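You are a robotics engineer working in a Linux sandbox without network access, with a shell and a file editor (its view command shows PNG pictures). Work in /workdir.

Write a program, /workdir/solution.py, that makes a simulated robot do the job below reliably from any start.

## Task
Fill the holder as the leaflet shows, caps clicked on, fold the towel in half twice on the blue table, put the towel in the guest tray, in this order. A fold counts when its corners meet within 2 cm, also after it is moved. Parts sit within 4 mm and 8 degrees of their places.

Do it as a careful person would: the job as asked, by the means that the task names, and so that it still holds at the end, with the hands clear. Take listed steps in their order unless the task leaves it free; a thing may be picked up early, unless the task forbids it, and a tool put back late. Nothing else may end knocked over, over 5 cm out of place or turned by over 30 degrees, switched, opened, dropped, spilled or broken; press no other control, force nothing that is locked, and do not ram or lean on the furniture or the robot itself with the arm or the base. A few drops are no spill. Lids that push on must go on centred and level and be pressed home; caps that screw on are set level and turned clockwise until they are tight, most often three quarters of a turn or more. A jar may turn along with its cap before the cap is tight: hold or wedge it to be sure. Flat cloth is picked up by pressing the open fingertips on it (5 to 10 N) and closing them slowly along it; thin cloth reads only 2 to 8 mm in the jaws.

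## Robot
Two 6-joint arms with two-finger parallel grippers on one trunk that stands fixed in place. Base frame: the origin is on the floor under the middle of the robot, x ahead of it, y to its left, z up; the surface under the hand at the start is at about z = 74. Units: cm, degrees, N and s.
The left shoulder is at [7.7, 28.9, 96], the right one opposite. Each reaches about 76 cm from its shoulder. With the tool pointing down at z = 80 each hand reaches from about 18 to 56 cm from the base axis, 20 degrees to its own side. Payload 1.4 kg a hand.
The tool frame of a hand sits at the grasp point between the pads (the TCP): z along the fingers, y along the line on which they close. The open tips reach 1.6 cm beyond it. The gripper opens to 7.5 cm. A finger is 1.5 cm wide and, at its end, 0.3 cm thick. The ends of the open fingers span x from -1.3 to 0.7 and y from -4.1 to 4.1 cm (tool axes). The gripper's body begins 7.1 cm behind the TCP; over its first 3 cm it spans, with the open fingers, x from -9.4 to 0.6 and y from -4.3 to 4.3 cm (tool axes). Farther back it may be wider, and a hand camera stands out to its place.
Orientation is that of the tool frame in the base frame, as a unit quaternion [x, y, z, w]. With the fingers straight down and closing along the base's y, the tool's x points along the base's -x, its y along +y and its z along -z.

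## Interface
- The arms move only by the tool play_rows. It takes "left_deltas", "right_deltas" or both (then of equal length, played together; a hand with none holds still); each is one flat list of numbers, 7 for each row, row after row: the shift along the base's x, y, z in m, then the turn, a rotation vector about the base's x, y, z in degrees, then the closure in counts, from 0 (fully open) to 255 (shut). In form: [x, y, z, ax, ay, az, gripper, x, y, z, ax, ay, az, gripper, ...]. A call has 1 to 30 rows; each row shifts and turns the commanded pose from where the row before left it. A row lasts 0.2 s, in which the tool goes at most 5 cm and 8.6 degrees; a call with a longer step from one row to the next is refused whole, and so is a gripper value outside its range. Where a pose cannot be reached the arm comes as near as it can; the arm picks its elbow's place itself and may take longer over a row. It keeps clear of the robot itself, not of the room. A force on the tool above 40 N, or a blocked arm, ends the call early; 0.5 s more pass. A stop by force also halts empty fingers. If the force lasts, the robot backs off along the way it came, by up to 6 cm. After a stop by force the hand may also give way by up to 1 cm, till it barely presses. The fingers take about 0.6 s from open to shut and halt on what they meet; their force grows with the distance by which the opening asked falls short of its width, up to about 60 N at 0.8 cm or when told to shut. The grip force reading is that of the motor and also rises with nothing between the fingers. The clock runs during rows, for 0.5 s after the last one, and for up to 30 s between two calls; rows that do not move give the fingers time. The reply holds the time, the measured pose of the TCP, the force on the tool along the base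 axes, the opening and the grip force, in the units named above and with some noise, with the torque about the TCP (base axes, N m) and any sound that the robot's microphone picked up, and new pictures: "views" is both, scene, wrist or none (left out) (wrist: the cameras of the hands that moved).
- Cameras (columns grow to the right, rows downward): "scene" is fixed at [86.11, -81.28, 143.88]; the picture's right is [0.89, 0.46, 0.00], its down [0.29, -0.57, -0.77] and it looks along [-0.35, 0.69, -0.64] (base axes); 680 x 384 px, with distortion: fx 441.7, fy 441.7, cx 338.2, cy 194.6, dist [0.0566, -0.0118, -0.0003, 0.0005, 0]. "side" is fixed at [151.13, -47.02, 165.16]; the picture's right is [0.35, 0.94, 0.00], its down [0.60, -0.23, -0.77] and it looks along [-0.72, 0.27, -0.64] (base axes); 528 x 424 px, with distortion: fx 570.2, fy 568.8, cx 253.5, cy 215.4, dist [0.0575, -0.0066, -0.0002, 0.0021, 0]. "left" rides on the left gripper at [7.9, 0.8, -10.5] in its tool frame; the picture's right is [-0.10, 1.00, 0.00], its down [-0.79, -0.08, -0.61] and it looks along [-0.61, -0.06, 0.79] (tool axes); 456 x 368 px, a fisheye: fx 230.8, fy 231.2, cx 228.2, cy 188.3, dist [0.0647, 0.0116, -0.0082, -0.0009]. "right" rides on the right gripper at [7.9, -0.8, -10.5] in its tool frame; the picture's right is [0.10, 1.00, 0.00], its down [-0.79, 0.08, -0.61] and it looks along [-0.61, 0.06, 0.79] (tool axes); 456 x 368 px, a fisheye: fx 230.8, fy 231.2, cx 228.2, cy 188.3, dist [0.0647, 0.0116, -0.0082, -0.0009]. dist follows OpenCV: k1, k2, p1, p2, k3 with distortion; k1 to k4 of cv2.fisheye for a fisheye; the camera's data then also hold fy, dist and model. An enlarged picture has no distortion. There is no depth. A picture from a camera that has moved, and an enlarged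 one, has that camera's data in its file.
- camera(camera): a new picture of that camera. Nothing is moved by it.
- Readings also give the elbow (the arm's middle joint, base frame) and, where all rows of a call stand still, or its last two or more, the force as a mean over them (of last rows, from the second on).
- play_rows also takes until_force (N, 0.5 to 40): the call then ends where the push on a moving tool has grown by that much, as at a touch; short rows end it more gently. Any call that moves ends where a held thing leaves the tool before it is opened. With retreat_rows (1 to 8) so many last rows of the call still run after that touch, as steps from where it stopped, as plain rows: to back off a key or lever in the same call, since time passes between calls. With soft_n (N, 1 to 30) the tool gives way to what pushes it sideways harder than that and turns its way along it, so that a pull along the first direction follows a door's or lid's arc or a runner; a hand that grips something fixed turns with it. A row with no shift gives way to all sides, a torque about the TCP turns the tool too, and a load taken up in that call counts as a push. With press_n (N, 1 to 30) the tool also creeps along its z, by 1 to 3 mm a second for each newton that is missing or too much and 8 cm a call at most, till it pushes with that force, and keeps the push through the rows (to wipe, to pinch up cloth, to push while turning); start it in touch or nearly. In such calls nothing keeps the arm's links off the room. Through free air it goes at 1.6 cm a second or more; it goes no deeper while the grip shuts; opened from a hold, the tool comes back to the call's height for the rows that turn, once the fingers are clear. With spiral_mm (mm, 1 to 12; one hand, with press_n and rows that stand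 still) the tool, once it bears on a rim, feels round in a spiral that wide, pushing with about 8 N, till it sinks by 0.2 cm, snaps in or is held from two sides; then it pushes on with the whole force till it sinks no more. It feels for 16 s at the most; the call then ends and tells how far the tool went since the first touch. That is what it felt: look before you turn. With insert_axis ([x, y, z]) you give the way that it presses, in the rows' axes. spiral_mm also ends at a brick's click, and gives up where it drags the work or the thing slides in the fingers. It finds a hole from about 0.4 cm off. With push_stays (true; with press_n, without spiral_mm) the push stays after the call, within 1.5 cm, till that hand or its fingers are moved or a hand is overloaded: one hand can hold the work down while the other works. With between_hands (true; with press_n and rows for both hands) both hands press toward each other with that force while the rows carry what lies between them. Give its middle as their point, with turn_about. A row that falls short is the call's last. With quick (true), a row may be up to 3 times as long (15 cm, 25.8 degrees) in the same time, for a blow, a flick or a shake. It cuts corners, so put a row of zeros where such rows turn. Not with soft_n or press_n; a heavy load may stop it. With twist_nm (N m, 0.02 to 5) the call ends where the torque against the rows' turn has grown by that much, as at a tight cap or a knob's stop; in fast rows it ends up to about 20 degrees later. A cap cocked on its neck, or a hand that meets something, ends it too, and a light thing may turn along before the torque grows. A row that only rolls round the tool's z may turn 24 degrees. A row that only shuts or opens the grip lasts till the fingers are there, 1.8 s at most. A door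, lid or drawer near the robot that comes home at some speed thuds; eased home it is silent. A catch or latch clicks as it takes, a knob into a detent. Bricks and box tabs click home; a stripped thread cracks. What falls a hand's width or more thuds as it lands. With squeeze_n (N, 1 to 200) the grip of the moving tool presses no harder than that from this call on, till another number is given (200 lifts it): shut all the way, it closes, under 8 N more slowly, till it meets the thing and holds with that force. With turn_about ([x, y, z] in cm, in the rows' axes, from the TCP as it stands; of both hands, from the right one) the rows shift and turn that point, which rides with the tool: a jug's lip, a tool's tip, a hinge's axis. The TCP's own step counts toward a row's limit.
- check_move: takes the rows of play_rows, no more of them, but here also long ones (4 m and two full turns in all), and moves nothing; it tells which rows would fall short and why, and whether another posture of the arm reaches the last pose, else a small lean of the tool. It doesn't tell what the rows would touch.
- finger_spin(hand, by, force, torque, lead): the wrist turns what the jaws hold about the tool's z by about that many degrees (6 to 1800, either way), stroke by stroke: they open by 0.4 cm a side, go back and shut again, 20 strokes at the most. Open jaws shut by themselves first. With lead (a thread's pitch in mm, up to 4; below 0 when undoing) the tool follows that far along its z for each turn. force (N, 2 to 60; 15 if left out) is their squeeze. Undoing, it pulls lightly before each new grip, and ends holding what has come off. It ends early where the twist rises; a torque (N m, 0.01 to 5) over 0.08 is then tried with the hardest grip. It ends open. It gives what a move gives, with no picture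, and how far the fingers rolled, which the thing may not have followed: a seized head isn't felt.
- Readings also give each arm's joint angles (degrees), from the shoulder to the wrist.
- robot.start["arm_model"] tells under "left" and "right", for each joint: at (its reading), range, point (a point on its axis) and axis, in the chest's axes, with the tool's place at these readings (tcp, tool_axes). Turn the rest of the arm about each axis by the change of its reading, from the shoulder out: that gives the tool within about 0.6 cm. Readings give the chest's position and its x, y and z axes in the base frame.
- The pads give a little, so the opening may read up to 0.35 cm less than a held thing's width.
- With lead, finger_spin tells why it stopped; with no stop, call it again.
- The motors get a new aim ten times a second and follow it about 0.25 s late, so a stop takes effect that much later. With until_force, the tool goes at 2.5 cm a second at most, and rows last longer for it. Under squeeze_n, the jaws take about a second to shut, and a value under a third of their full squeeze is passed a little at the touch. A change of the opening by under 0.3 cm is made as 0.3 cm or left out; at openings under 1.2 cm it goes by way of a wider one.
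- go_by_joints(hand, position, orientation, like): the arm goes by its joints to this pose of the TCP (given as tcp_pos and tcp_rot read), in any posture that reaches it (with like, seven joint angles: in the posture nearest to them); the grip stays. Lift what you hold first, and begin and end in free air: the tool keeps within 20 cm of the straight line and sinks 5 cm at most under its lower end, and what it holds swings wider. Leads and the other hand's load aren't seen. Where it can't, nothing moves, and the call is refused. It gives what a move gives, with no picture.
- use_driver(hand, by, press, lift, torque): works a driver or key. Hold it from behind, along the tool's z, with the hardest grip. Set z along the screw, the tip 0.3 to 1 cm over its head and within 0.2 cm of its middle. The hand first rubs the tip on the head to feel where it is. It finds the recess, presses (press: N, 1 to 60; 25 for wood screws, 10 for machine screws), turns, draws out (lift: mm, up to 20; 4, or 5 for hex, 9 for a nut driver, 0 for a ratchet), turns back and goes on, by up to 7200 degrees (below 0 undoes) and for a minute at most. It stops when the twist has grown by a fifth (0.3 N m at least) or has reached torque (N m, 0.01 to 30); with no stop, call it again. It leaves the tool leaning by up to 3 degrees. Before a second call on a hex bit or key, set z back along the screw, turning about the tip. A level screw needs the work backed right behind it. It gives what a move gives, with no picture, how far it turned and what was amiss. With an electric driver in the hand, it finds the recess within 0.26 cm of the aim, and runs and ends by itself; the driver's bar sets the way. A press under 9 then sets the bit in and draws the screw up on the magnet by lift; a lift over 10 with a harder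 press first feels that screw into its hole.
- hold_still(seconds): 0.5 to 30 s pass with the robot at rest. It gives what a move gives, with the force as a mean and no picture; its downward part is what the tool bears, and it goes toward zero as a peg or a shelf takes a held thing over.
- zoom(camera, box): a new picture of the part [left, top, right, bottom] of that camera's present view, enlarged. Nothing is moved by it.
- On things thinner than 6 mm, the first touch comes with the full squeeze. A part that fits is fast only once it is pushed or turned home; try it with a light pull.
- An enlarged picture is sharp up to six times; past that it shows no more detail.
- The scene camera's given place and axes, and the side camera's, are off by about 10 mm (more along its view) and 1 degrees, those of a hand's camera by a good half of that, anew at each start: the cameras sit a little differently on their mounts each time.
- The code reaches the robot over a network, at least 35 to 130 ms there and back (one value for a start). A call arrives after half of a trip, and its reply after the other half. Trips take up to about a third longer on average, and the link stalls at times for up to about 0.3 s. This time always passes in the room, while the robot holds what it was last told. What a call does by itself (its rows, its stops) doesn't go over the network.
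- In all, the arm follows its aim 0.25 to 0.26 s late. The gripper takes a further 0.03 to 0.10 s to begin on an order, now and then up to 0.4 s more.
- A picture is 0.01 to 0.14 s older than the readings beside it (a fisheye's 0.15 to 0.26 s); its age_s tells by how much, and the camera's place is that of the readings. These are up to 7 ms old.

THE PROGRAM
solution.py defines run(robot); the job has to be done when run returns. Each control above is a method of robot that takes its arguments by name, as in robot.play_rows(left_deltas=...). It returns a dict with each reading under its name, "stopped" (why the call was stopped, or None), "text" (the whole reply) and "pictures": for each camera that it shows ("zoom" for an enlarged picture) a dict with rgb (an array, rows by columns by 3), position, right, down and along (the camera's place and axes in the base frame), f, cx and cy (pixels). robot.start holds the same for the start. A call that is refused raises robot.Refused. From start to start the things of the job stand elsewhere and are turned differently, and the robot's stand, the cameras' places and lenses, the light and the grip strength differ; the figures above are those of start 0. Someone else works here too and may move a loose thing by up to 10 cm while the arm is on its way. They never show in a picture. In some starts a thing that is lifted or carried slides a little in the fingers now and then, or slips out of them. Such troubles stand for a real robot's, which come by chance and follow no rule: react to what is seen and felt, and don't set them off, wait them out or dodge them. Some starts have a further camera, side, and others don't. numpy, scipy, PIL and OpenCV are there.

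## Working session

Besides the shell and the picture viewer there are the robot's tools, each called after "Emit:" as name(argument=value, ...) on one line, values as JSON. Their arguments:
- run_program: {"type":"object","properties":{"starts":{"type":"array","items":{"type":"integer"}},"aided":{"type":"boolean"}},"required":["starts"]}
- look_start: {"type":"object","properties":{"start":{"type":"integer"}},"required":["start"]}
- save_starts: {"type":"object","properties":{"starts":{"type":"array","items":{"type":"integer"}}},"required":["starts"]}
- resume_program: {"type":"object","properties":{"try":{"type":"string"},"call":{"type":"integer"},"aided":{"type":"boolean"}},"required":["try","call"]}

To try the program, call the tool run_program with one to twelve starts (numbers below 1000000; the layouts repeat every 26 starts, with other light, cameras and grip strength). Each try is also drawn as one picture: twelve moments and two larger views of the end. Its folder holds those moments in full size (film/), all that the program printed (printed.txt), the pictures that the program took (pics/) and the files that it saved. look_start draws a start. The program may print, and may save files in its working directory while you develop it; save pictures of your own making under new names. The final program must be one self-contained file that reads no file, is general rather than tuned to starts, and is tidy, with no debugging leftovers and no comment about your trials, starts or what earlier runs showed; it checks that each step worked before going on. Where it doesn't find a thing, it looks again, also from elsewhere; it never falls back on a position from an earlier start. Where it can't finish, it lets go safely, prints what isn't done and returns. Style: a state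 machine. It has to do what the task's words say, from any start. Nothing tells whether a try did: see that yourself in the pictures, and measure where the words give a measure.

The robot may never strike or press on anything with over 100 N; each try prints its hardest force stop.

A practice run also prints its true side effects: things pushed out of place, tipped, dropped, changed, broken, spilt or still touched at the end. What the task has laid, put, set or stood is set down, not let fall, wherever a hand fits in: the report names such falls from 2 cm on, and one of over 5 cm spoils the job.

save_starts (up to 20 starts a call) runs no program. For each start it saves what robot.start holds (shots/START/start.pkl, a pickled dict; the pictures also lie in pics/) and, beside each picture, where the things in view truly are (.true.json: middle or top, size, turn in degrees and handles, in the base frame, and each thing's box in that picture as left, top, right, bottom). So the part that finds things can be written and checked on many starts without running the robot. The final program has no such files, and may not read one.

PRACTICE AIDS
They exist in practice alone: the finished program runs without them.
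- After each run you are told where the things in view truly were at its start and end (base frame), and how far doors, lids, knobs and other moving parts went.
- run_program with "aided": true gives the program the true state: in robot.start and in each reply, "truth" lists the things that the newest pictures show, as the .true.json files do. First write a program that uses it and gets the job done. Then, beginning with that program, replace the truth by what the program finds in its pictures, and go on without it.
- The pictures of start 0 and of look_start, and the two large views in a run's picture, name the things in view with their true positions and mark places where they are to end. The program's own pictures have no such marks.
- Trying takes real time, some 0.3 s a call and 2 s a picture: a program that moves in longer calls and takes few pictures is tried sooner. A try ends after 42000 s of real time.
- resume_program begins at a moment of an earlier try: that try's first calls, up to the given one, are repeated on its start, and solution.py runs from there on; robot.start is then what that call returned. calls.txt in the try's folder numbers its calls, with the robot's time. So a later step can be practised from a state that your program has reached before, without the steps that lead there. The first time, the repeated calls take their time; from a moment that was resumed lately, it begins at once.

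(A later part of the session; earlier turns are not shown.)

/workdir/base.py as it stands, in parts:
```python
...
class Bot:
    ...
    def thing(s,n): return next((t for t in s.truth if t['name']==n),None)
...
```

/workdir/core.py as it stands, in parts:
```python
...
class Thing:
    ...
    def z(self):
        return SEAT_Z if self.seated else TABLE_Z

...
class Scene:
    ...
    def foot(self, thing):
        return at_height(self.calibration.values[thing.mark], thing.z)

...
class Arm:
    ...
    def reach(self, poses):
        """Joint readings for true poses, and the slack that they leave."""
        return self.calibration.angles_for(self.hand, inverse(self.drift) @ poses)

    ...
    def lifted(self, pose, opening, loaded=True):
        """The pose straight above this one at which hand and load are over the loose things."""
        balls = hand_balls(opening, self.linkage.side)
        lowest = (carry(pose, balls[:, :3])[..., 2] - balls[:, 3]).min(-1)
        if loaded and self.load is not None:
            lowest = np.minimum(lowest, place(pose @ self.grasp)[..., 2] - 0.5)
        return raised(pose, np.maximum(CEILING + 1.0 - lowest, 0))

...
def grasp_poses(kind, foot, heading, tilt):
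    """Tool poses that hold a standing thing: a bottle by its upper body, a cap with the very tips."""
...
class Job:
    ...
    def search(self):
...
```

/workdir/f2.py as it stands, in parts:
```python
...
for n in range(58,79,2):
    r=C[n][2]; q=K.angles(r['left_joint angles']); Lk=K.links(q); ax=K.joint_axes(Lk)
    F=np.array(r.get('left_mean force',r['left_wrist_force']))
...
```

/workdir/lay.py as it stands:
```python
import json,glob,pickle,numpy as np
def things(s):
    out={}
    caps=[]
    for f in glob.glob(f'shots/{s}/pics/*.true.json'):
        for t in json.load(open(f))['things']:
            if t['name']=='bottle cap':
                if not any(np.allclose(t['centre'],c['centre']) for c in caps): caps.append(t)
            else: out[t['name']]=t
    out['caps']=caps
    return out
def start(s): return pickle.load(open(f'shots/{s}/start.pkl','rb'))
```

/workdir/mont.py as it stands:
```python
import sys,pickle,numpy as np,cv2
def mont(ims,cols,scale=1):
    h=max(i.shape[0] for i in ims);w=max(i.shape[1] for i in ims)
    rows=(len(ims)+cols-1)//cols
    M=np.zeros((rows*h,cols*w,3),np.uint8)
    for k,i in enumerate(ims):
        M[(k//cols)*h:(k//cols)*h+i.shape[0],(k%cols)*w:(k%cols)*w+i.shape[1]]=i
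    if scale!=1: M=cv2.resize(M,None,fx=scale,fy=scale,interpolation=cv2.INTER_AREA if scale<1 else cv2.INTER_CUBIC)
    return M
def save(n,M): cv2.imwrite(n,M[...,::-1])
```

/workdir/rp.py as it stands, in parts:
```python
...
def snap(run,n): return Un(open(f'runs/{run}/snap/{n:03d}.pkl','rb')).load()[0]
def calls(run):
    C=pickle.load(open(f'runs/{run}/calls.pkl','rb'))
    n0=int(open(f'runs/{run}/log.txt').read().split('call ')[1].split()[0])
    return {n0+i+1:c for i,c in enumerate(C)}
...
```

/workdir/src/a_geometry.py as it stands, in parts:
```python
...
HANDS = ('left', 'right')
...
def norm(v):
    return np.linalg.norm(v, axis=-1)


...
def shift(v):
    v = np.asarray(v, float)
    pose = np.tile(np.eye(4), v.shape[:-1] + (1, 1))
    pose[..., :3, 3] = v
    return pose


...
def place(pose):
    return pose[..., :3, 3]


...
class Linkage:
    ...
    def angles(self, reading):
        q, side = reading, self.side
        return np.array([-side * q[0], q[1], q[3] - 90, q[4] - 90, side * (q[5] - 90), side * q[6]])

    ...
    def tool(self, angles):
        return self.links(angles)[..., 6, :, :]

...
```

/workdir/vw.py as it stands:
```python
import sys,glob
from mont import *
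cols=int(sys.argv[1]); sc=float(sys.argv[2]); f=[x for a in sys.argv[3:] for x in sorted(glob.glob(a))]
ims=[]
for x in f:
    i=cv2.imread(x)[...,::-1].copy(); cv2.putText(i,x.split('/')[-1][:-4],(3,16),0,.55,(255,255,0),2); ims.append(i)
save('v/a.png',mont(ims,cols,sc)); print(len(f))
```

```bash
cd /workdir && cat src/h_job.py dev.py rp.py build.py
```

```text
# ---------------------------------------------------------------------------------------------
# The state machine
# ---------------------------------------------------------------------------------------------

class Job:
    def __init__(self, robot):
        self.link, self.scene = Link(robot), Scene()
        self.arms = self.left, self.right = [Arm(hand, self.link, self.scene) for hand in HANDS]
        self.left.other, self.right.other = self.right, self.left
        self.way = self.missing = None
        self.troubles, self.searches = [], 0

    def survey(self):
        scene, pictures = self.scene, self.link.readings['pictures']
        views = []
        for camera in ('side', 'scene'):
            if camera in pictures:
                views.append(scene.view(camera, pictures[camera]))
                scene.observe(views[-1])
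        views += [arm.take_in(pictures[arm.hand]) for arm in self.arms]
        scene.find_fixtures(views)
        for arm in (self.right, self.left):
            arm.other.park()
            feet = np.array([scene.foot(thing) for thing in scene.things if thing.support > 0.45])
            holder = place(scene.holder)
            targets = [feet.mean(0), holder, (feet.mean(0) + holder) / 2] * 2
            if arm is self.right:
                targets = [holder, carry(scene.holder, [20, -12, 0]), (feet.mean(0) + holder) / 2] * 2
            views += [view for view in (look_at(arm, target) for target in targets) if view]
        scene.find_fixtures(views)
        return 'choose'

    def target(self, kind):
        """Where a thing of this kind goes next, and the bottle that a cap would go on."""
        if kind != CAP:
            return self.scene.hole(kind), None
        bottle = next(bottle for bottle in map(self.scene.seated, BOTTLES[3::-1]) if not bottle.capped)
        return self.scene.foot(bottle) + CAP_SEAT * UP, bottle

    def choose(self):
        """Bottles first, then caps; the far end of the holder before the near one."""
        scene = self.scene
        wanted = [kind for kind in BOTTLES[::-1] if not scene.seated(kind)]
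        if not wanted and all(scene.seated(kind).capped for kind in BOTTLES[:4]):
            return None
        self.missing = next((kind for kind in wanted or [CAP] if not scene.loose(kind)), None)
        if self.missing is not None:
            return 'search'
        ways = []
        for kind in wanted or [CAP]:
            target, bottle = self.target(kind)
            for thing in scene.loose(kind):
                picks, puts = pick_options(self.arms, thing), put_options(self.arms, kind, target, [thing, bottle])
                way = cheapest_carry(thing, picks, target, puts, True)
                if picks and puts and (way is None or way.cost > 14):
                    other = relay(self.arms, thing, picks, puts)
                    way = other if way is None or (other and other.cost < way.cost + 2) else way
                if way:
                    ways.append(way)
        if not ways:
            raise Trouble('there is no way to grip the things that are left')
        self.way = min(ways, key=lambda way: way.cost - 3 * way.thing.kind + 4 * way.thing.failures)
        return 'pick'

    def search(self):
        self.searches += 1
        target = self.scene.place_to_search(self.missing)
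        if target is None or self.searches > 40:
            return None
        for arm in sorted(self.arms, key=lambda arm: abs(norm(target[:2] - arm.linkage.base[:2]) - 25)):
            if len(viewpoints(arm, target)[0]):
                arm.other.park()
                arm.rise()
                if look_at(arm, target, novelty=0.3):
                    break
        return 'choose'

    def pick(self):
        self.way.thing.failures += 1
        pick_up(self.way)
        return 'put'

    def put(self):
        if not self.way.final:
            set_down(self.way)
        elif self.way.thing.kind == CAP:
            press_cap(self.way, self.target(CAP)[1])
        else:
            seat_bottle(self.way)
        return 'choose'

    def recover(self):
        """After trouble: find out what the hands still hold, get clear of the work and look."""
        for arm in self.arms:
            if arm.load and arm.gap < width_of(arm.load.kind) - 0.9:
                self.scene.lose(arm.load, load_foot(arm))
                arm.load = None
            arm.rise()
            if arm.load:
                check_load(arm, arm.look())
                target, bottle = self.target(arm.load.kind)
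                puts = put_options([arm], arm.load.kind, target, [bottle])
                if (arm, self.way.tilt) not in puts:
                    return None
                self.way.put_heading, self.way.final = puts[arm, self.way.tilt][1], True
                return 'put'
        return 'choose'

    STATES = ('survey', 'choose', 'search', 'pick', 'put', 'recover')

    def work(self, state):
        while state:
            try:
                state = getattr(self, state)()
            except Trouble as trouble:
                self.troubles.append(str(trouble))
                state = 'recover' if len(self.troubles) < 6 else None
        print(self.troubles, [NAMES[t.kind] + '+' * t.capped for t in self.scene.things if t.seated])


def run(robot):
    Job(robot).work('survey')
# ---- development instrumentation only ----
import pickle as _pk, time as _tm, sys as _sys, os as _os, traceback as _tb, types as _ty, glob as _gl
np.set_printoptions(precision=2,suppress=True,linewidth=200,legacy='1.25')
_LOG=open('log.txt','w'); _T0=_tm.time(); _TR={'all':[],'n0':0}; _CALLS=[]
def L(*a):
    print(*a,file=_LOG); _LOG.flush()
def ncall(): return _TR['n0']+len(_CALLS)
_call=Link.call
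def _logged(self,control,**k):
    r=_call(self,control,**k); _CALLS.append((control,k,{a:({c:{x:y for x,y in d.items() if x!='rgb'} for c,d in b.items()} if a=='pictures' else b) for a,b in r.items()}))
    if r.get('truth'): _TR['all']=r['truth']
    n=ncall(); fn=[f.name for f in _tb.extract_stack()[-7:-1] if f.name not in('play','run','_logged','<module>','g','<genexpr>','<listcomp>','work','w_')][-3:]
    if control=='play_rows':
        o={a:b for a,b in k.items() if 'deltas' not in a}; hs=[h for h in HANDS if h+'_deltas' in k]
        extra=[l[:90] for l in r['text'].split('\n') if any(w in l for w in('heard','short'))]
        L(n,'t%.0f'%r['time_s'],'>'.join(fn),len(k[hs[0]+'_deltas'])//7,o or '',*['%s %s F%s gap %s/%s'%(h[0],np.array(r[h+'_tcp_pos']),np.array(r[h+'_wrist_force']),r[h+'_finger_gap'],r[h+'_finger_force']) for h in hs],(r['stopped'] or '')[:75],*extra)
    else: L(n,control,*k.values(),'>'.join(fn))
    for c,p in (r.get('pictures') or {}).items():
        if p.get('rgb') is not None:
            _os.makedirs('my',exist_ok=True); cv2.imwrite('my/%03d_%s.png'%(n,c),p['rgb'][...,::-1])
    return r
Link.call=_logged
def truth(name): return [t for t in _TR['all'] if name in t['name']]
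def near(p,d=3.5): return [(t['name'][-12:],t['centre'],t['tilt']) for t in _TR['all'] if 'centre' in t and norm(np.array(t['centre'])-p)<d and 'tilt' in t]
def after(owner,name,note):
    f=getattr(owner,name) if owner else globals()[name]
    def w_(*a,**k):
        r=f(*a,**k); L('     ',name,*note(r,*a)); return r
    if owner: setattr(owner,name,w_)
    else: globals()[name]=w_
after(Arm,'approach',lambda r,arm,goal,*a:(difference(goal,arm.pose),))
after(None,'check_load',lambda q,arm,view:('q %.2f'%q,place(arm.grasp),'foot',place(arm.pose@arm.grasp),near(place(arm.pose))))
def _snap(job,state):
    _sys.modules[__name__]=m=_ty.ModuleType(__name__); m.__dict__.update(globals())
    rb,job.link.robot=job.link.robot,None; pics=job.link.readings.pop('pictures',None)
    _os.makedirs('snap',exist_ok=True)
    try: _pk.dump((job,state,ncall()),open('snap/%03d.pkl'%ncall(),'wb'))
    except Exception as e: L('snap failed',repr(e))
    job.link.robot=rb
    if pics is not None: job.link.readings['pictures']=pics
class _Un(_pk.Unpickler):
    def find_class(self,m,n): return globals()[n] if n in globals() and 'numpy' not in m and m!='builtins' else super().find_class(m,n)
def resumed(robot):
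    p=open('/workdir/resume.txt').read().strip()
    job,state,n=_Un(open('/workdir/runs/'+p,'rb')).load(); _TR['n0']=n
    job.link.robot=robot; job.link.readings.update(robot.start); _TR['all']=robot.start.get('truth') or []
    for k,v in vars(Job(robot,)).items() if False else (): job.__dict__.setdefault(k,v)
    return job,state
def _note(job,name,r):
    w=getattr(job,'way',None)
    if name.startswith('choose') and r=='pick': L('   way',NAMES[w.thing.kind],w.arm.hand,'tilt',w.tilt,'cost %.1f'%w.cost,'final',w.final,'at',job.scene.foot(w.thing),'to',w.target)
    if name in('survey','search'): L('   things',[(t.kind,job.scene.foot(t)[:2].round(1).tolist(),round(t.support,1)) for t in job.scene.things])
def _wrap(name):
    f=getattr(Job,name)
    def g(self):
        L('==',name,'call',ncall(),'real %.0f'%(_tm.time()-_T0)); _snap(self,name)
        try: r=f(self)
        except Trouble as e: L('   TROUBLE',e); raise
        _note(self,name,r); return r
    setattr(Job,name,g)
for _n in getattr(Job,'STATES',('survey','choose_bottle','choose_cap','pick','put')): _wrap(_n)
def main(robot):
    job,state=resumed(robot) if robot.start.get('time_s',1)>0 else (Job(robot),'survey')
    job.work(state)
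def run(robot):
    _pk.dump(dict(robot.start),open('start.pkl','wb'))
    try: main(robot)
    except Exception: L(_tb.format_exc()); print(_tb.format_exc().splitlines()[-1])
    finally: _pk.dump(_CALLS,open('calls.pkl','wb'))
"""offline replay helpers"""
import pickle,glob,os,sys
import core
from core import *
import lay
np.set_printoptions(precision=2,suppress=True,linewidth=200,legacy='1.25')
class Un(pickle.Unpickler):
    def find_class(self,m,n): return getattr(core,n) if hasattr(core,n) and 'numpy' not in m and m!='builtins' else super().find_class(m,n)
def snap(run,n): return Un(open(f'runs/{run}/snap/{n:03d}.pkl','rb')).load()[0]
def calls(run):
    C=pickle.load(open(f'runs/{run}/calls.pkl','rb'))
    n0=int(open(f'runs/{run}/log.txt').read().split('call ')[1].split()[0])
    return {n0+i+1:c for i,c in enumerate(C)}
def picture(run,C,n):
    (cam,p),=C[n][2]['pictures'].items(); p=dict(p); p['rgb']=cv2.imread(f'runs/{run}/my/{n:03d}_{cam}.png')[...,::-1].copy(); return cam,p
def start(run):
    f=f'runs/{run}/start.pkl'
    return pickle.load(open(f,'rb')) if os.path.exists(f) else lay.start(int(run.split('start')[1]))
class Fake:
    class Refused(Exception): pass
    def __init__(s,run): s.start=start(run)
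def draw(view,pts,col=(255,0,0),img=None,z=2):
    if img is None: img=cv2.resize(np.clip(view.image,0,255).astype(np.uint8),None,fx=z,fy=z,interpolation=cv2.INTER_CUBIC)
    for p in view.project(np.reshape(pts,(-1,3))):
        if np.isfinite(p).all() and abs(p).max()<5000: cv2.circle(img,tuple(np.round((p+.5)*z-.5).astype(int).tolist()),1,col,-1)
    return img
def show(imgs,cols=3,f='v/a.png'):
    h=max(i.shape[0] for i in imgs); w=max(i.shape[1] for i in imgs); rows=-(-len(imgs)//cols)
    M=np.zeros((rows*h,min(cols,len(imgs))*w,3),np.uint8)
    for k,i in enumerate(imgs): M[k//cols*h:k//cols*h+i.shape[0],k%cols*w:k%cols*w+i.shape[1]]=i
    cv2.imwrite(f,M[...,::-1])
import glob,sys
src=''.join(open(f).read() for f in sorted(glob.glob('/workdir/src/[a-z]_*.py')))
open('/workdir/core.py','w').write(src)
if len(sys.argv)>1:
    extra=''.join('\n'+open('/workdir/'+f).read() for f in sys.argv[1:] if f!='final')
    open('/workdir/solution.py','w').write(src.rstrip()+'\n'+extra)
```

```bash
cd /workdir && grep -n -E "check_load|==|TROUBLE|way " runs/016_start5/log.txt | grep -v "^[0-9]*:[0-9]" | cut -c1-260 | head -70
```

```text
1:== survey call 0 real 0
29:== choose call 26 real 40
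30:   way talc right tilt 60.0 cost 8.4 final True at [49.34 23.23 74.  ] to [ 57.65 -23.9   74.8 ]
31:== pick call 26 real 40
45:      check_load q 0.41 [ 4.15 -0.03  2.39] foot [49.09 23.02 82.72] [('talc shaker', [49.1, 23.6, 86.0], 2)]
46:== put call 37 real 60
49:      check_load q 0.44 [ 4.19 -0.04  2.47] foot [ 57.49 -23.68  83.77] [('talc shaker', [57.4, -23.1, 87.1], 1)]
54:      check_load q 0.29 [ 4.24 -0.29  1.1 ] foot [ 56.54 -24.29  78.63] [('talc shaker', [57.5, -23.2, 81.3], 0)]
64:      check_load q 0.30 [ 4.97 -0.41  0.74] foot [ 58.79 -24.01  77.57] [('talc shaker', [60.4, -22.8, 80.5], 2)]
74:      check_load q 0.31 [ 4.04 -0.43  2.24] foot [ 60.22 -23.32  77.48] [('talc shaker', [60.5, -22.3, 80.5], 9)]
75:   TROUBLE the right arm cannot reach that pose
76:== recover call 54 real 92
79:      check_load q 0.30 [ 3.13 -0.36  2.21] foot [ 60.86 -23.27  84.33] [('talc shaker', [60.5, -22.3, 86.6], 9)]
80:== put call 56 real 95
81:   TROUBLE the right arm cannot reach that pose
82:== recover call 56 real 95
84:      check_load q 0.21 [ 3.32 -0.27  1.98] foot [ 60.53 -23.2   84.31] [('talc shaker', [60.5, -22.3, 86.6], 9)]
85:== put call 57 real 96
86:   TROUBLE the right arm cannot reach that pose
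87:== recover call 57 real 96
89:      check_load q 0.26 [ 3.19 -0.18  1.61] foot [ 60.32 -23.13  84.64] [('talc shaker', [60.5, -22.3, 86.6], 9)]
90:== put call 58 real 97
91:   TROUBLE the right arm cannot reach that pose
92:== recover call 58 real 97
94:      check_load q 0.27 [ 3.3  -0.07  1.05] foot [ 59.81 -23.09  84.91] [('talc shaker', [60.5, -22.3, 86.6], 9)]
95:== put call 59 real 97
96:   TROUBLE the right arm cannot reach that pose
97:== recover call 59 real 97
99:      check_load q 0.34 [ 3.33 -0.08  1.06] foot [ 59.81 -23.09  84.88] [('talc shaker', [60.5, -22.3, 86.6], 9)]
100:== put call 60 real 98
101:   TROUBLE the right arm cannot reach that pose
```

```bash
cd /workdir && ls runs/016_start5/my | head -40 | tr '\n' ' '; grep -n "camera" runs/016_start0/log.txt | grep -E "bring|fit_in|pick_up" | head -20; python vw.py 3 1.4 runs/016_start5/my/037_* runs/016_start5/my/039_* runs/016_start5/my/043_* runs/016_start0/my/04[0-9]_*
```

```text
003_right.png 005_right.png 007_right.png 009_right.png 011_right.png 013_right.png 016_left.png 018_left.png 020_left.png 022_left.png 024_left.png 026_left.png 030_right.png 032_right.png 034_right.png 037_right.png 039_right.png 042_right.png 048_right.png 054_right.png 056_right.png 057_right.png 058_right.png 059_right.png 060_right.png 35:30 camera right pick>pick_up>look
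38:32 camera right pick>pick_up>look
41:34 camera right pick>pick_up>look
44:37 camera right pick>pick_up>look
48:39 camera right fit_in>bring>look
53:42 camera right seat_bottle>fit_in>look
61:47 camera right seat_bottle>fit_in>look
75:56 camera left pick>pick_up>look
78:58 camera left pick>pick_up>look
81:60 camera left pick>pick_up>look
84:63 camera left pick>pick_up>look
88:65 camera left fit_in>bring>look
93:68 camera left seat_bottle>fit_in>look
102:74 camera left seat_bottle>fit_in>look
114:81 camera left pick>pick_up>look
117:83 camera left pick>pick_up>look
120:85 camera left pick>pick_up>look
123:88 camera left pick>pick_up>look
127:90 camera left fit_in>bring>look
132:93 camera left seat_bottle>fit_in>look
4
```

View /workdir/v/a.png

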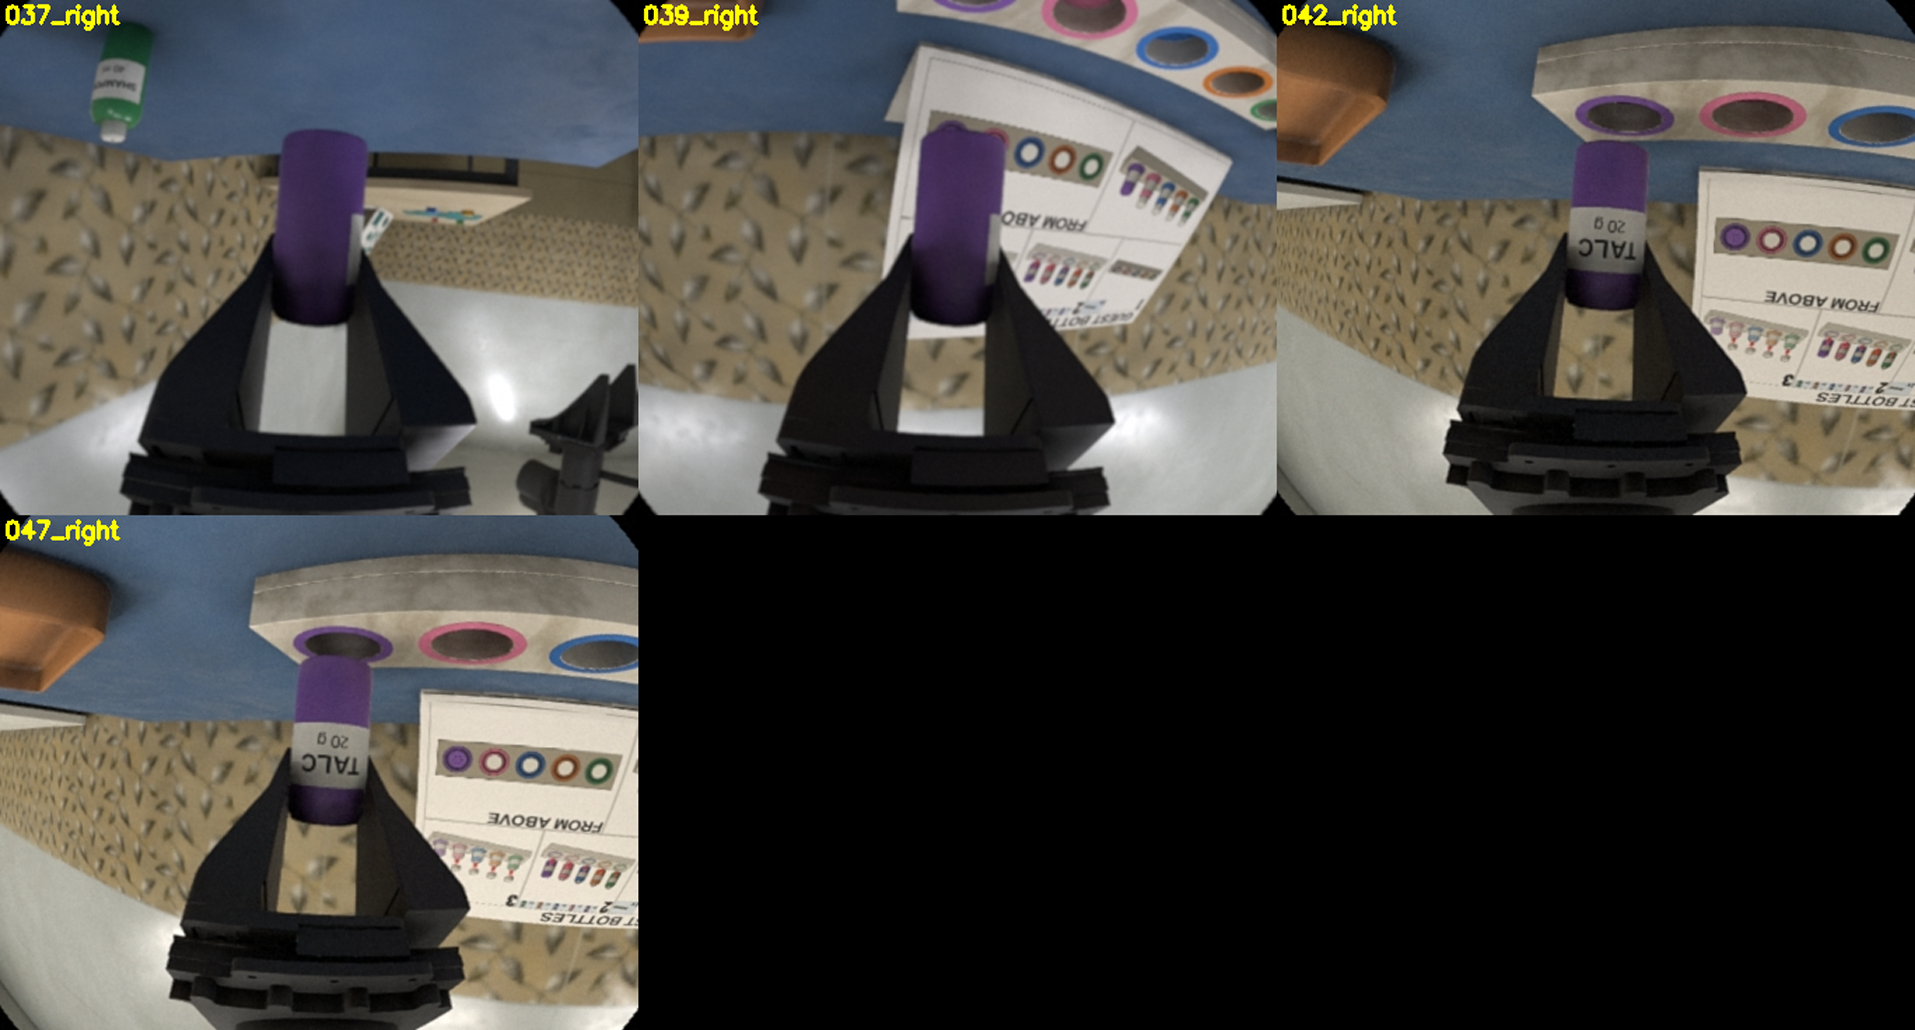

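```bash
cd /workdir && cat > s1.py <<'E'
import re,sys,numpy as np
for s in sys.argv[2:]:
    print('---',s)
    out=[]
    for l in open(f'runs/{sys.argv[1]}_start{s}/log.txt'):
        if 'way ' in l and 'tilt' in l:
            if out: print(' '.join(out[:9])); 
            out=[re.sub(r'cost.*','',l.strip()[4:])+':']
        m=re.search(r"check_load q (\S+) \[(.*?)\] foot \[(.*?)\] (.*)",l)
        if m:
            f=np.array(m.group(3).split(),float); T=eval(m.group(4))
            if T:
                t=min(T,key=lambda t:np.linalg.norm(np.array(t[1][:2])-f[:2])+abs(t[1][2]-f[2]-2))
                d=np.array(t[1])-f; out.append('q%s(%.1f %.1f %.1f t%d)'%(m.group(1)[1:],*d,t[2]))
        if 'TROUBLE' in l: out.append('!'+l.strip()[8:40])
    print(' '.join(out[:9]))
E
python s1.py 016 0 1 2 3 4 9 11
```

```text
--- 0
talc right tilt 55.0 : q.61(0.2 0.2 3.3 t1) q.69(-0.5 -0.7 3.0 t1) q.54(-0.3 -0.3 3.5 t0) q.52(-0.1 0.0 3.3 t1)
lotion left tilt 55.0 : q.21(0.4 0.7 3.5 t1) q.39(0.3 0.7 3.7 t1) q.38(-0.1 0.6 3.9 t1) q.41(0.1 0.6 3.6 t3)
body wash left tilt 50.0 : q.25(-0.1 0.5 3.8 t1) q.28(-0.4 0.8 3.9 t0) q.26(-0.1 0.6 3.8 t1)
hair oil left tilt 30.0 : q.33(0.1 0.4 3.7 t1) q.30(0.1 0.4 3.8 t1) q.22(0.1 0.4 3.7 t1)
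shampoo left tilt 20.0 : !the left arm stopped: stopped in
--- 1
talc left tilt 55.0 : q.66(-0.0 0.4 3.2 t2) q.67(0.1 0.5 3.2 t1) q.62(-0.2 0.8 3.0 t1) !the left arm cannot reach that p q.58(-0.1 0.8 3.0 t2) !the left arm cannot reach that p q.60(-0.0 0.8 3.0 t2) !the left arm cannot reach that p
--- 2
talc left tilt 30.0 : q.43(-0.4 -0.0 3.9 t0) q.51(-0.5 -0.1 4.0 t2) !the left arm cannot reach that p q.50(-0.5 -0.0 4.0 t2) !the left arm cannot reach that p q.50(-0.5 -0.0 4.0 t2) !the left arm cannot reach that p q.44(-0.5 0.0 4.0 t2)
--- 3
talc right tilt 30.0 : q.58(0.0 -0.1 3.5 t0) q.54(0.3 0.3 3.9 t6) q.44(0.1 0.4 3.9 t3)
lotion left tilt 60.0 : q.48(0.3 0.3 3.7 t1) q.32(0.5 0.4 3.5 t1) q.22(2.0 -0.7 5.5 t1) !the left arm cannot reach that p q.29(2.3 -0.9 5.9 t1) !the left arm cannot reach that p q.28(2.4 -1.2 5.9 t1) !the left arm cannot reach that p
--- 4
talc left tilt 20.0 : q.53(-0.4 -0.4 3.2 t1) q.62(-0.6 -0.2 3.3 t0) q.40(-0.7 -0.2 3.2 t0)
lotion left tilt 10.0 : q.65(-0.7 -0.2 3.7 t1) q.62(-0.8 -0.2 3.6 t1) q.42(0.7 -1.4 3.0 t1) q.36(1.8 -2.5 2.9 t10) q.22(2.8 -2.9 3.6 t22) q.05(1.7 -2.7 4.6 t37) q.10(1.9 -2.9 4.5 t34) q.16(2.3 -2.9 4.3 t30)
body wash left tilt 10.0 : q.91(-0.5 -0.4 3.6 t0) q.42(-1.1 -0.9 3.7 t7) q.65(-1.0 -0.8 3.6 t8) q.56(-0.7 -0.5 3.6 t1)
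hair oil left tilt 0.0 : !the left arm stopped: stopped in
shampoo left tilt 0.0 : q.60(-0.4 -0.5 3.6 t0) q.42(-0.6 -0.4 3.7 t1) q.33(-0.7 -0.5 3.7 t1)
hair oil left tilt 10.0 : q.42(-0.7 -0.2 3.7 t1) q.30(-0.6 -0.5 3.5 t2) q.21(-0.5 -0.4 3.7 t2) q.31(-0.7 -0.5 3.5 t4)
cap left tilt 10.0 : !the cap has been moved
cap left tilt 10.0 : !the fingers closed to 4.81 cm on
cap left tilt 10.0 : q.58(-0.7 -0.1 0.9 t0) q.65(-0.8 -0.6 0.7 t4) q.58(-0.7 -0.6 0.8 t4) !the cap does not snap onto the l q.58(-0.6 -0.6 0.7 t3) q.62(-0.7 -0.6 0.6 t3) q.59(-0.6 -0.7 0.6 t4) !the cap does not snap onto the l
--- 9
talc left tilt 60.0 : q.67(-0.1 -0.3 3.2 t1) q.61(-0.1 -0.2 3.3 t1) q.61(-0.2 -0.2 3.2 t0)
lotion left tilt 50.0 : q.40(-0.6 -0.3 3.8 t1) q.43(-0.3 -0.0 3.5 t3) q.39(-0.2 -0.1 3.5 t5)
body wash left tilt 45.0 : q.33(-0.9 0.0 4.1 t1) q.24(-0.8 -0.0 3.7 t1) q.10(-0.6 -0.1 3.8 t0)
hair oil left tilt 50.0 : q.38(-0.2 -0.5 3.5 t2) q.36(-0.3 -0.2 3.6 t1) q.29(-0.3 -0.3 3.6 t2)
shampoo left tilt 38.0 : q.28(-0.2 -0.2 3.6 t1) q.36(-0.8 0.2 3.9 t1) q.28(0.3 -1.1 3.5 t9) !the left arm cannot reach that p q.37(-0.2 -0.2 3.9 t8) !the left arm cannot reach that p q.28(-0.3 -0.2 3.5 t9) !the left arm cannot reach that p
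cap left tilt 45.0 : q.62(-0.2 -0.3 0.9 t0) q.08(-0.3 -0.3 0.8 t3) q.23(0.5 -0.6 0.9 t4) q.15(0.4 -0.6 0.9 t6) q.17(0.3 -0.6 0.9 t6) q.16(0.3 -0.7 0.8 t5) q.06(0.3 -0.8 0.9 t6) q.10(0.5 -0.6 1.0 t5)
--- 11
talc left tilt 50.0 : q.52(0.1 0.0 3.3 t0) q.61(0.2 -0.1 3.3 t1) q.43(0.1 -0.2 3.2 t0)
lotion left tilt 38.0 : q.43(-0.0 0.1 3.8 t1) q.37(-0.1 0.1 3.8 t1) q.32(0.0 0.1 3.6 t1)
body wash left tilt 30.0 : q.42(0.2 0.0 3.8 t1) q.21(-0.1 -0.0 3.6 t4) q.22(-1.0 0.3 3.6 t4) q.25(-1.1 0.5 4.4 t5) q.23(-1.8 0.6 4.0 t2) q.20(-1.8 0.6 4.0 t2) q.20(-1.6 0.6 3.9 t4) q.25(-2.3 1.0 3.9 t8)
hair oil left tilt 20.0 : q.54(0.0 -0.1 4.0 t1) q.24(-0.9 0.7 3.9 t14) q.22(-1.3 1.0 4.0 t15) q.11(-0.3 0.2 4.4 t3) q.19(-0.3 0.2 4.4 t3) q.14(-0.4 0.1 4.4 t3) q.23(-1.2 0.4 3.9 t3) !the left arm cannot reach that p
```

```bash
cd /workdir && cat > s2.py <<'E'
from rp import *
for run in sorted(glob.glob('runs/01[3-6]_start*')):
    run=run[5:]
    try: C=calls(run)
    except Exception as e: continue
    R={}; ep={}
    for n,(c,k,r) in C.items():
        R.update(r)
        for h in HANDS:
            if h+'_finger_gap' not in R: continue
            held=2<R[h+'_finger_gap']<3.4 and R[h+'_finger_force']>12
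            if held and c=='camera' and r.get('truth'):
                P=shift(R[h+'_tcp_pos']); P[:3,:3]=Rotation.from_quat(R[h+'_tcp_rot']).as_matrix()
                T=[t for t in r['truth'] if 'centre' in t and 'tilt' in t and norm(np.array(t['centre'])-place(P))<4.5]
                if T:
                    t=min(T,key=lambda t:norm(np.array(t['centre'])-place(P)))
                    ep.setdefault(h,[]).append((n,t['centre'][2]-P[2,3],t['tilt'],t['name'][:6]))
            if not held and h in ep:
                e=ep.pop(h); z=np.array([x[1] for x in e])
                if np.ptp(z)>0.45 or max(x[2] for x in e[:2])>3: print(run,h,e[0][0],e[0][3],z[:8].round(1),[x[2] for x in e[:8]])
E
python s2.py; grep -n -B12 -A3 "TROUBLE the left arm stopped" runs/016_start4/log.txt | cut -c1-230 | head -50
```

```text
016_start10 left 82 mini b [-1.4 -1.6 -1.5] [1, 4, 5]
016_start11 left 36 talc s [-1.7 -2.5 -2.6] [0, 1, 0]
016_start11 left 75 mini b [-0.9 -1.1 -1.1 -0.9 -1.  -1.1 -1.  -1.1] [1, 4, 4, 5, 2, 2, 4, 8]
016_start3 right 37 talc s [-0.9 -0.9 -0.7] [0, 6, 3]
016_start4 left 55 mini l [-0.8 -0.6 -0.6 -0.5 -0.3 -0.2 -0.3 -0.3] [1, 1, 1, 10, 22, 37, 34, 30]
016_start4 left 119 mini b [-1.1 -0.9 -0.8 -0.8] [0, 7, 8, 1]
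016_start8 left 35 talc s [-1.6 -2.1 -2.1] [1, 0, 0]
016_start9 left 110 mini s [-0.5 -0.6 -0.8 -0.5 -0.8 -0.8 -0.8 -0.8] [1, 1, 9, 8, 9, 9, 9, 9]
213-133 t175 seat_bottle>let_go>grip 1  l [49.34 37.01 79.13] F[-0.1 -0.2 -0.2] gap 4.18/0.0 
214-134 t176 seat_bottle>rise>line 4  l [49.32 37.05 85.21] F[-0.8 -0.4  0.3] gap 4.18/0.1 
215-135 camera left put>seat_bottle>look
216-== choose call 135 real 250
217-   way hair oil left tilt 0.0 cost 4.5 final True at [24.96 27.76 74.  ] to [46.   42.22 74.8 ]
218-== pick call 135 real 250
219-136 t179 pick>pick_up>travel 8  l [25.51 31.41 85.57] F[ 1.5  0.3 -0.4] gap 5.56/0.0 
220-137 camera left pick>pick_up>look
221-138 t181 pick_up>approach>line 4  l [25.56 31.26 81.98] F[-0.8 -0.1 20.2] gap 5.54/0.1 
222-      approach [ 1.44  3.56  1.3   6.26 -2.12 -2.7 ]
223-139 camera left pick>pick_up>look
224-140 t183 pick_up>approach>line 6  l [24.84 31.42 82.16] F[ 0.9 -0.5  5. ] gap 5.56/0.1 stopped in row 6 (left hand): the force on the tool passed its limit at 46 
225:   TROUBLE the left arm stopped: stopped in row 6 (left hand): the force on the tool passed its limit at 46 N (the readings are from after the stop); the commanded pose is now the measured one
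226-== recover call 140 real 258
227-141 t184 recover>rise>line 3  l [24.11 28.68 84.58] F[ 0.1  0.2 -0.2] gap 5.56/0.1 
228-== choose call 141 real 260
```

```bash
cd /workdir && for s in 1 2; do grep -n -m1 -B9 "TROUBLE" runs/016_start$s/log.txt | cut -c1-230; done
```

```text
44-== put call 35 real 55
45-36 t53 fit_in>bring>travel 10  l [ 57.8  -13.74  90.2 ] F[-3.5  2.4  0.1] gap 3.0/27.7 
46-37 camera left fit_in>bring>look
47-      check_load q 0.67 [ 4.17 -0.08  2.72] foot [ 57.47 -13.83  84.25] [('talc shaker', [57.6, -13.3, 87.5], 1)]
48-38 t55 seat_bottle>fit_in>line 3  l [ 57.78 -13.81  85.11] F[ 1.9 -1.4 -0.3] gap 3.0/27.7 
49-39 t56 fit_in>approach>line 2  l [ 57.84 -13.69  84.08] F[ 2.2 -2.  -0.3] gap 3.0/27.8 
50-      approach [-0.01  0.09  0.22  0.23  0.35 -0.07]
51-40 camera left seat_bottle>fit_in>look
52-      check_load q 0.62 [ 3.79 -0.16  2.93] foot [ 57.79 -14.04  78.31] [('talc shaker', [57.6, -13.2, 81.3], 1)]
53:   TROUBLE the left arm cannot reach that pose
45-35 camera left pick>pick_up>look
46-36 t52 pick>pick_up>grip 1 {'squeeze_n': 30} l [40.33 38.56 77.99] F[-0.7  0.5  1.8] gap 3.06/30.5 
47-37 t54 pick_up>rise>line 6  l [39.98 38.26 87.98] F[-0.2  1.2 -1.1] gap 3.06/30.2 
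48-38 camera left pick>pick_up>look
49-      check_load q 0.43 [ 1.86 -0.04  4.52] foot [40.2  38.64 83.3 ] [('talc shaker', [39.8, 38.6, 87.2], 0)]
50-== put call 38 real 57
51-39 t57 fit_in>bring>travel 12  l [56.71  7.67 89.04] F[-2.3 -0.3 -0.3] gap 3.06/30.5 
52-40 camera left fit_in>bring>look
53-      check_load q 0.51 [ 2.14 -0.01  4.35] foot [57.17  7.38 84.31] [('talc shaker', [56.7, 7.3, 88.3], 2)]
54:   TROUBLE the left arm cannot reach that pose
```

```bash
cd /workdir && cat > s3.py <<'E'
from rp import *
run='016_start4'; C=calls(run)
for n in (134,136,138,140): 
    print(n,C[n][2]['text'][:700].replace('\n',' | ')); print(np.reshape(C[n][1]['left_deltas'],(-1,7)).sum(0))
job=snap(run,135); w=job.way; arm=w.arm
g=grasp_poses(w.thing.kind,job.scene.foot(w.thing),w.pick_heading,w.tilt)
print(w.pick_heading,arm.reach(arm.lifted(g,5.6)),arm.reach(g), place(arm.linkage.tool(arm.reach(g)[0])))
print(arm.linkage.angles(C[136][2]['left_joint angles']))
E
python s3.py
```

```text
134 time_s: 176.1 | left_tcp_pos: [49.32, 37.05, 85.21] | left_tcp_rot: [0.305, 0.949, -0.019, 0.075] | left_wrist_force: [-0.8, -0.4, 0.3] | left_ft_torque: [0.0, 0.01, 0.0] | left_finger_gap: 4.18 | left_finger_force: 0.1 | left_joint angles: [-7.5, 42.1, 0.0, 75.2, 55.9, 84.3, -42.8] | left_elbow: [25.5, 32.6, 115.59] | right_tcp_pos: [20.17, -50.16, 100.14] | right_tcp_rot: [0.457, 0.879, -0.066, 0.118] | right_wrist_force: [0.2, 0.9, -0.1] | right_ft_torque: [-0.01, 0.01, 0.01] | right_finger_gap: 7.5 | right_finger_force: 0.0 | right_joint angles: [-54.5, -10.2, 0.0, 108.3, 66.3, 90.6, 0.3] | right_elbow: [4.52, -27.79, 122.0] | left joints allow a turn about the tool's z of: [70.0, -170.0] | chest position: [-0.0, -0.0, 96.
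[  0.    -0.     0.07  -0.04  -0.19  -0.03 448.8 ]
136 time_s: 178.8 | left_tcp_pos: [25.51, 31.41, 85.57] | left_tcp_rot: [0.096, 0.993, 0.063, 0.005] | left_wrist_force: [1.5, 0.3, -0.4] | left_ft_torque: [-0.01, 0.01, 0.06] | left_finger_gap: 5.56 | left_finger_force: 0.0 | left_joint angles: [3.6, -0.5, 0.0, 135.2, 44.6, 97.2, -7.5] | left_elbow: [7.8, 29.91, 122.39] | right_tcp_pos: [20.17, -50.15, 100.14] | right_tcp_rot: [0.457, 0.879, -0.066, 0.118] | right_wrist_force: [-0.6, -0.5, 0.4] | right_ft_torque: [0.01, 0.0, 0.0] | right_finger_gap: 7.5 | right_finger_force: 0.1 | right_joint angles: [-54.5, -10.2, 0.0, 108.3, 66.3, 90.6, 0.3] | right_elbow: [4.52, -27.79, 122.0] | left joints allow a turn about the tool's z of: [120.0, -130.0] | chest position: [-0.0, -0.0, 96.0
[ -0.24  -0.06  -0.    10.1    6.37  24.9  516.8 ]
138 time_s: 180.6 | left_tcp_pos: [25.56, 31.26, 81.98] | left_tcp_rot: [0.099, 0.993, 0.064, 0.007] | left_wrist_force: [-0.8, -0.1, 20.2] | left_ft_torque: [-0.57, 0.14, 0.01] | left_finger_gap: 5.54 | left_finger_force: 0.1 | left_joint angles: [4.1, 4.8, 0.0, 139.6, 34.6, 97.3, -7.4] | left_elbow: [10.18, 29.69, 122.3] | right_tcp_pos: [20.17, -50.16, 100.14] | right_tcp_rot: [0.457, 0.879, -0.066, 0.118] | right_wrist_force: [-0.4, -0.1, -0.7] | right_ft_torque: [-0.02, 0.01, -0.05] | right_finger_gap: 7.5 | right_finger_force: 0.1 | right_joint angles: [-54.5, -10.2, 0.0, 108.3, 66.3, 90.6, 0.3] | right_elbow: [4.52, -27.79, 122.0] | left joints allow a turn about the tool's z of: [100.0, -130.0] | chest position: [-0.01, -0
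[ -0.    -0.    -0.05  -0.03  -0.08  -0.05 258.4 ]
140 time_s: 182.6 | left_tcp_pos: [24.84, 31.42, 82.16] | left_tcp_rot: [0.111, 0.991, 0.075, -0.016] | left_wrist_force: [0.9, -0.5, 5.0] | left_ft_torque: [-0.05, 0.1, -0.01] | left_finger_gap: 5.56 | left_finger_force: 0.1 | left_joint angles: [5.1, 5.6, 0.0, 138.9, 37.1, 98.6, -7.6] | left_elbow: [10.62, 29.6, 122.28] | right_tcp_pos: [20.17, -50.16, 100.14] | right_tcp_rot: [0.457, 0.879, -0.066, 0.118] | right_wrist_force: [0.0, 0.6, 0.7] | right_ft_torque: [-0.03, -0.01, 0.04] | right_finger_gap: 7.5 | right_finger_force: 0.0 | right_joint angles: [-54.5, -10.2, 0.0, 108.3, 66.3, 90.6, 0.3] | right_elbow: [4.52, -27.79, 122.0] | left joints allow a turn about the tool's z of: [120.0, -130.0] | chest position: [-0.0, -0.0, 9
[ -0.01  -0.03  -0.03  -4.42   1.69   1.98 387.6 ]
-6.7220059391373015 (array([ -7.89,  -1.65,  45.77, -43.11,   0.95,  -0.71]), 39.22739526372286) (array([ -8.  ,  10.44,  53.5 , -62.91,   0.95,  -0.6 ]), 31.501877294700435) [23.97 27.8  78.65]
[ -3.6  -0.5  45.2 -45.4   7.2  -7.5]
```

```bash
cd /workdir && sed -n 60,213p runs/016_start4/log.txt | grep -v -E "camera|check_load" | cut -c1-215 | grep -E "approach \[|stopped|travel|TROUBLE|==|short" | head -70
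```

```text
== put call 36 real 57
37 t58 fit_in>bring>travel 16  l [57.   31.17 88.62] F[ 1.1  0.3 -0.8] gap 3.04/29.9 
      approach [-0.04 -0.08  0.17 -0.08  0.02 -0.13]
      approach [-0.04  0.02  0.04 -0.16 -0.46 -0.16]
== choose call 46 real 75
== pick call 46 real 75
47 t72 pick>pick_up>travel 18  l [18.01 60.05 85.62] F[ 0.3  0.6 -0.2] gap 5.65/0.0 
      approach [-0.06  0.16  0.05  0.2  -0.08 -0.06]
      approach [ 0.08  0.11  0.16  0.28 -0.1  -0.14]
== put call 55 real 89
56 t83 fit_in>bring>travel 15  l [52.83 35.35 88.46] F[-3.1 -0.2 -1.1] gap 2.98/27.7 
      approach [ 0.01  0.19  0.13 -0.27 -0.2  -0.03]
      approach [-0.41  0.02 -0.1   0.73  0.87  0.06]
      approach [-0.4   0.02  0.11  0.19  0.82  0.2 ]
63 t90 seat_bottle>fit_in>line 6 {'until_force': 5} l [53.48 34.41 80.57] F[-0.1 -0.2 -1.2] gap 2.98/27.9 stopped in row 6 (left hand): the force on the tool changed by as much as w
      approach [-0.14  0.15  0.01  0.13  0.23  0.11]
      approach [-1.07  0.5  -0.22  0.63  3.01  0.97]
      approach [-1.06  0.48  0.03  0.47  2.45  0.88]
69 t96 seat_bottle>fit_in>line 6 {'until_force': 5} l [53.57 34.14 80.55] F[ 0.2  0.  -1. ] gap 2.96/27.8 stopped in row 5 (left hand): the force on the tool changed by as much as w
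      approach [-0.56  0.69  0.02  0.18  1.15  0.77]
      approach [-1.16  1.8  -0.83  2.04  3.5   2.25]
      approach [-0.61  1.58 -0.4   2.05  1.55  1.88]
      approach [ 1.99 -1.87  1.38 -1.75 -5.27 -3.09]
      approach [ 1.02 -0.49  0.76 -0.49 -3.08 -1.01]
      approach [ 0.14  0.07  0.03 -0.28 -0.33 -0.1 ]
82 t112 seat_bottle>fit_in>line 6 {'until_force': 5} l [55.95 33.5  80.58] F[-0.4 -0.1 -0.8] gap 2.96/28.3 stopped in row 6 (left hand): the force on the tool changed by as much as w
83 t114 seat_bottle>fit_in>line 6 {'until_force': 5} l [56.64 33.57 80.5 ] F[-0.1  0.4  0.5] gap 2.96/28.0 stopped in row 6 (left hand): the force on the tool changed by as much as w
84 t116 seat_bottle>fit_in>line 6 {'until_force': 5} l [57.34 33.51 80.47] F[ 0.6 -1.1  1.7] gap 2.96/27.9 stopped in row 6 (left hand): the force on the tool changed by as much as w
      approach [ 1.2   0.57 -0.91  0.86 -3.48  0.47]
      approach [ 0.76  0.41 -0.15  0.43 -1.81  0.51]
      approach [ 0.71  0.42  0.1   0.56 -1.86  0.46]
      approach [-0.49  0.2  -0.16  0.66  1.36  0.06]
      approach [-0.09  1.12  0.28  1.2   0.04  1.52]
      approach [ 0.44  1.06  0.34  1.7  -0.98  1.29]
      approach [ 0.35 -1.13  0.03 -1.14 -1.02 -1.78]
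      approach [ 0.42 -0.76  0.42 -0.92 -1.2  -1.28]
      approach [ 0.3  -0.35  0.27 -0.35 -0.78 -0.68]
104 t137 seat_bottle>fit_in>line 6 {'until_force': 5} l [56.95 31.37 80.65] F[ 0.2  0.7 -0.1] gap 2.96/27.9 stopped in row 6 (left hand): the force on the tool changed by as much as w
105 t139 seat_bottle>fit_in>line 6 {'until_force': 5} l [57.17 31.24 80.48] F[-0.1 -0.5  1.4] gap 2.96/28.2 stopped in row 5 (left hand): the force on the tool changed by as much as w
== choose call 109 real 203
== pick call 109 real 203
110 t148 pick>pick_up>travel 19  l [26.5  64.75 85.97] F[0.4 1.1 0.4] gap 5.56/0.0 
      approach [ 1.56  3.49  0.35  5.    5.3  -1.72]
      approach [ 0.34  0.91 -0.31  1.18  2.04 -0.57]
      approach [ 0.13  0.27 -0.08  0.07  0.45 -0.1 ]
== put call 119 real 219
120 t160 fit_in>bring>travel 16  l [51.24 41.26 88.92] F[0.9 1.3 0.5] gap 2.96/27.4 
      approach [ 1.33  3.54  0.34  5.57 -5.23 -1.34]
      approach [ 0.42  1.24 -0.18  1.39 -1.46 -0.54]
      approach [ 0.23  0.27  0.08  0.63 -0.61 -0.17]
127 t168 seat_bottle>fit_in>line 6 {'until_force': 5} l [49.41 37.32 80.86] F[-0.6 -0.3  0.1] gap 2.96/27.9 stopped in row 5 (left hand): the force on the tool changed by as much as w
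      approach [-0.01  0.01 -0.15 -0.38  0.05 -0.02]
      approach [-0.04  0.08 -0.21 -0.1   0.43  0.02]
```

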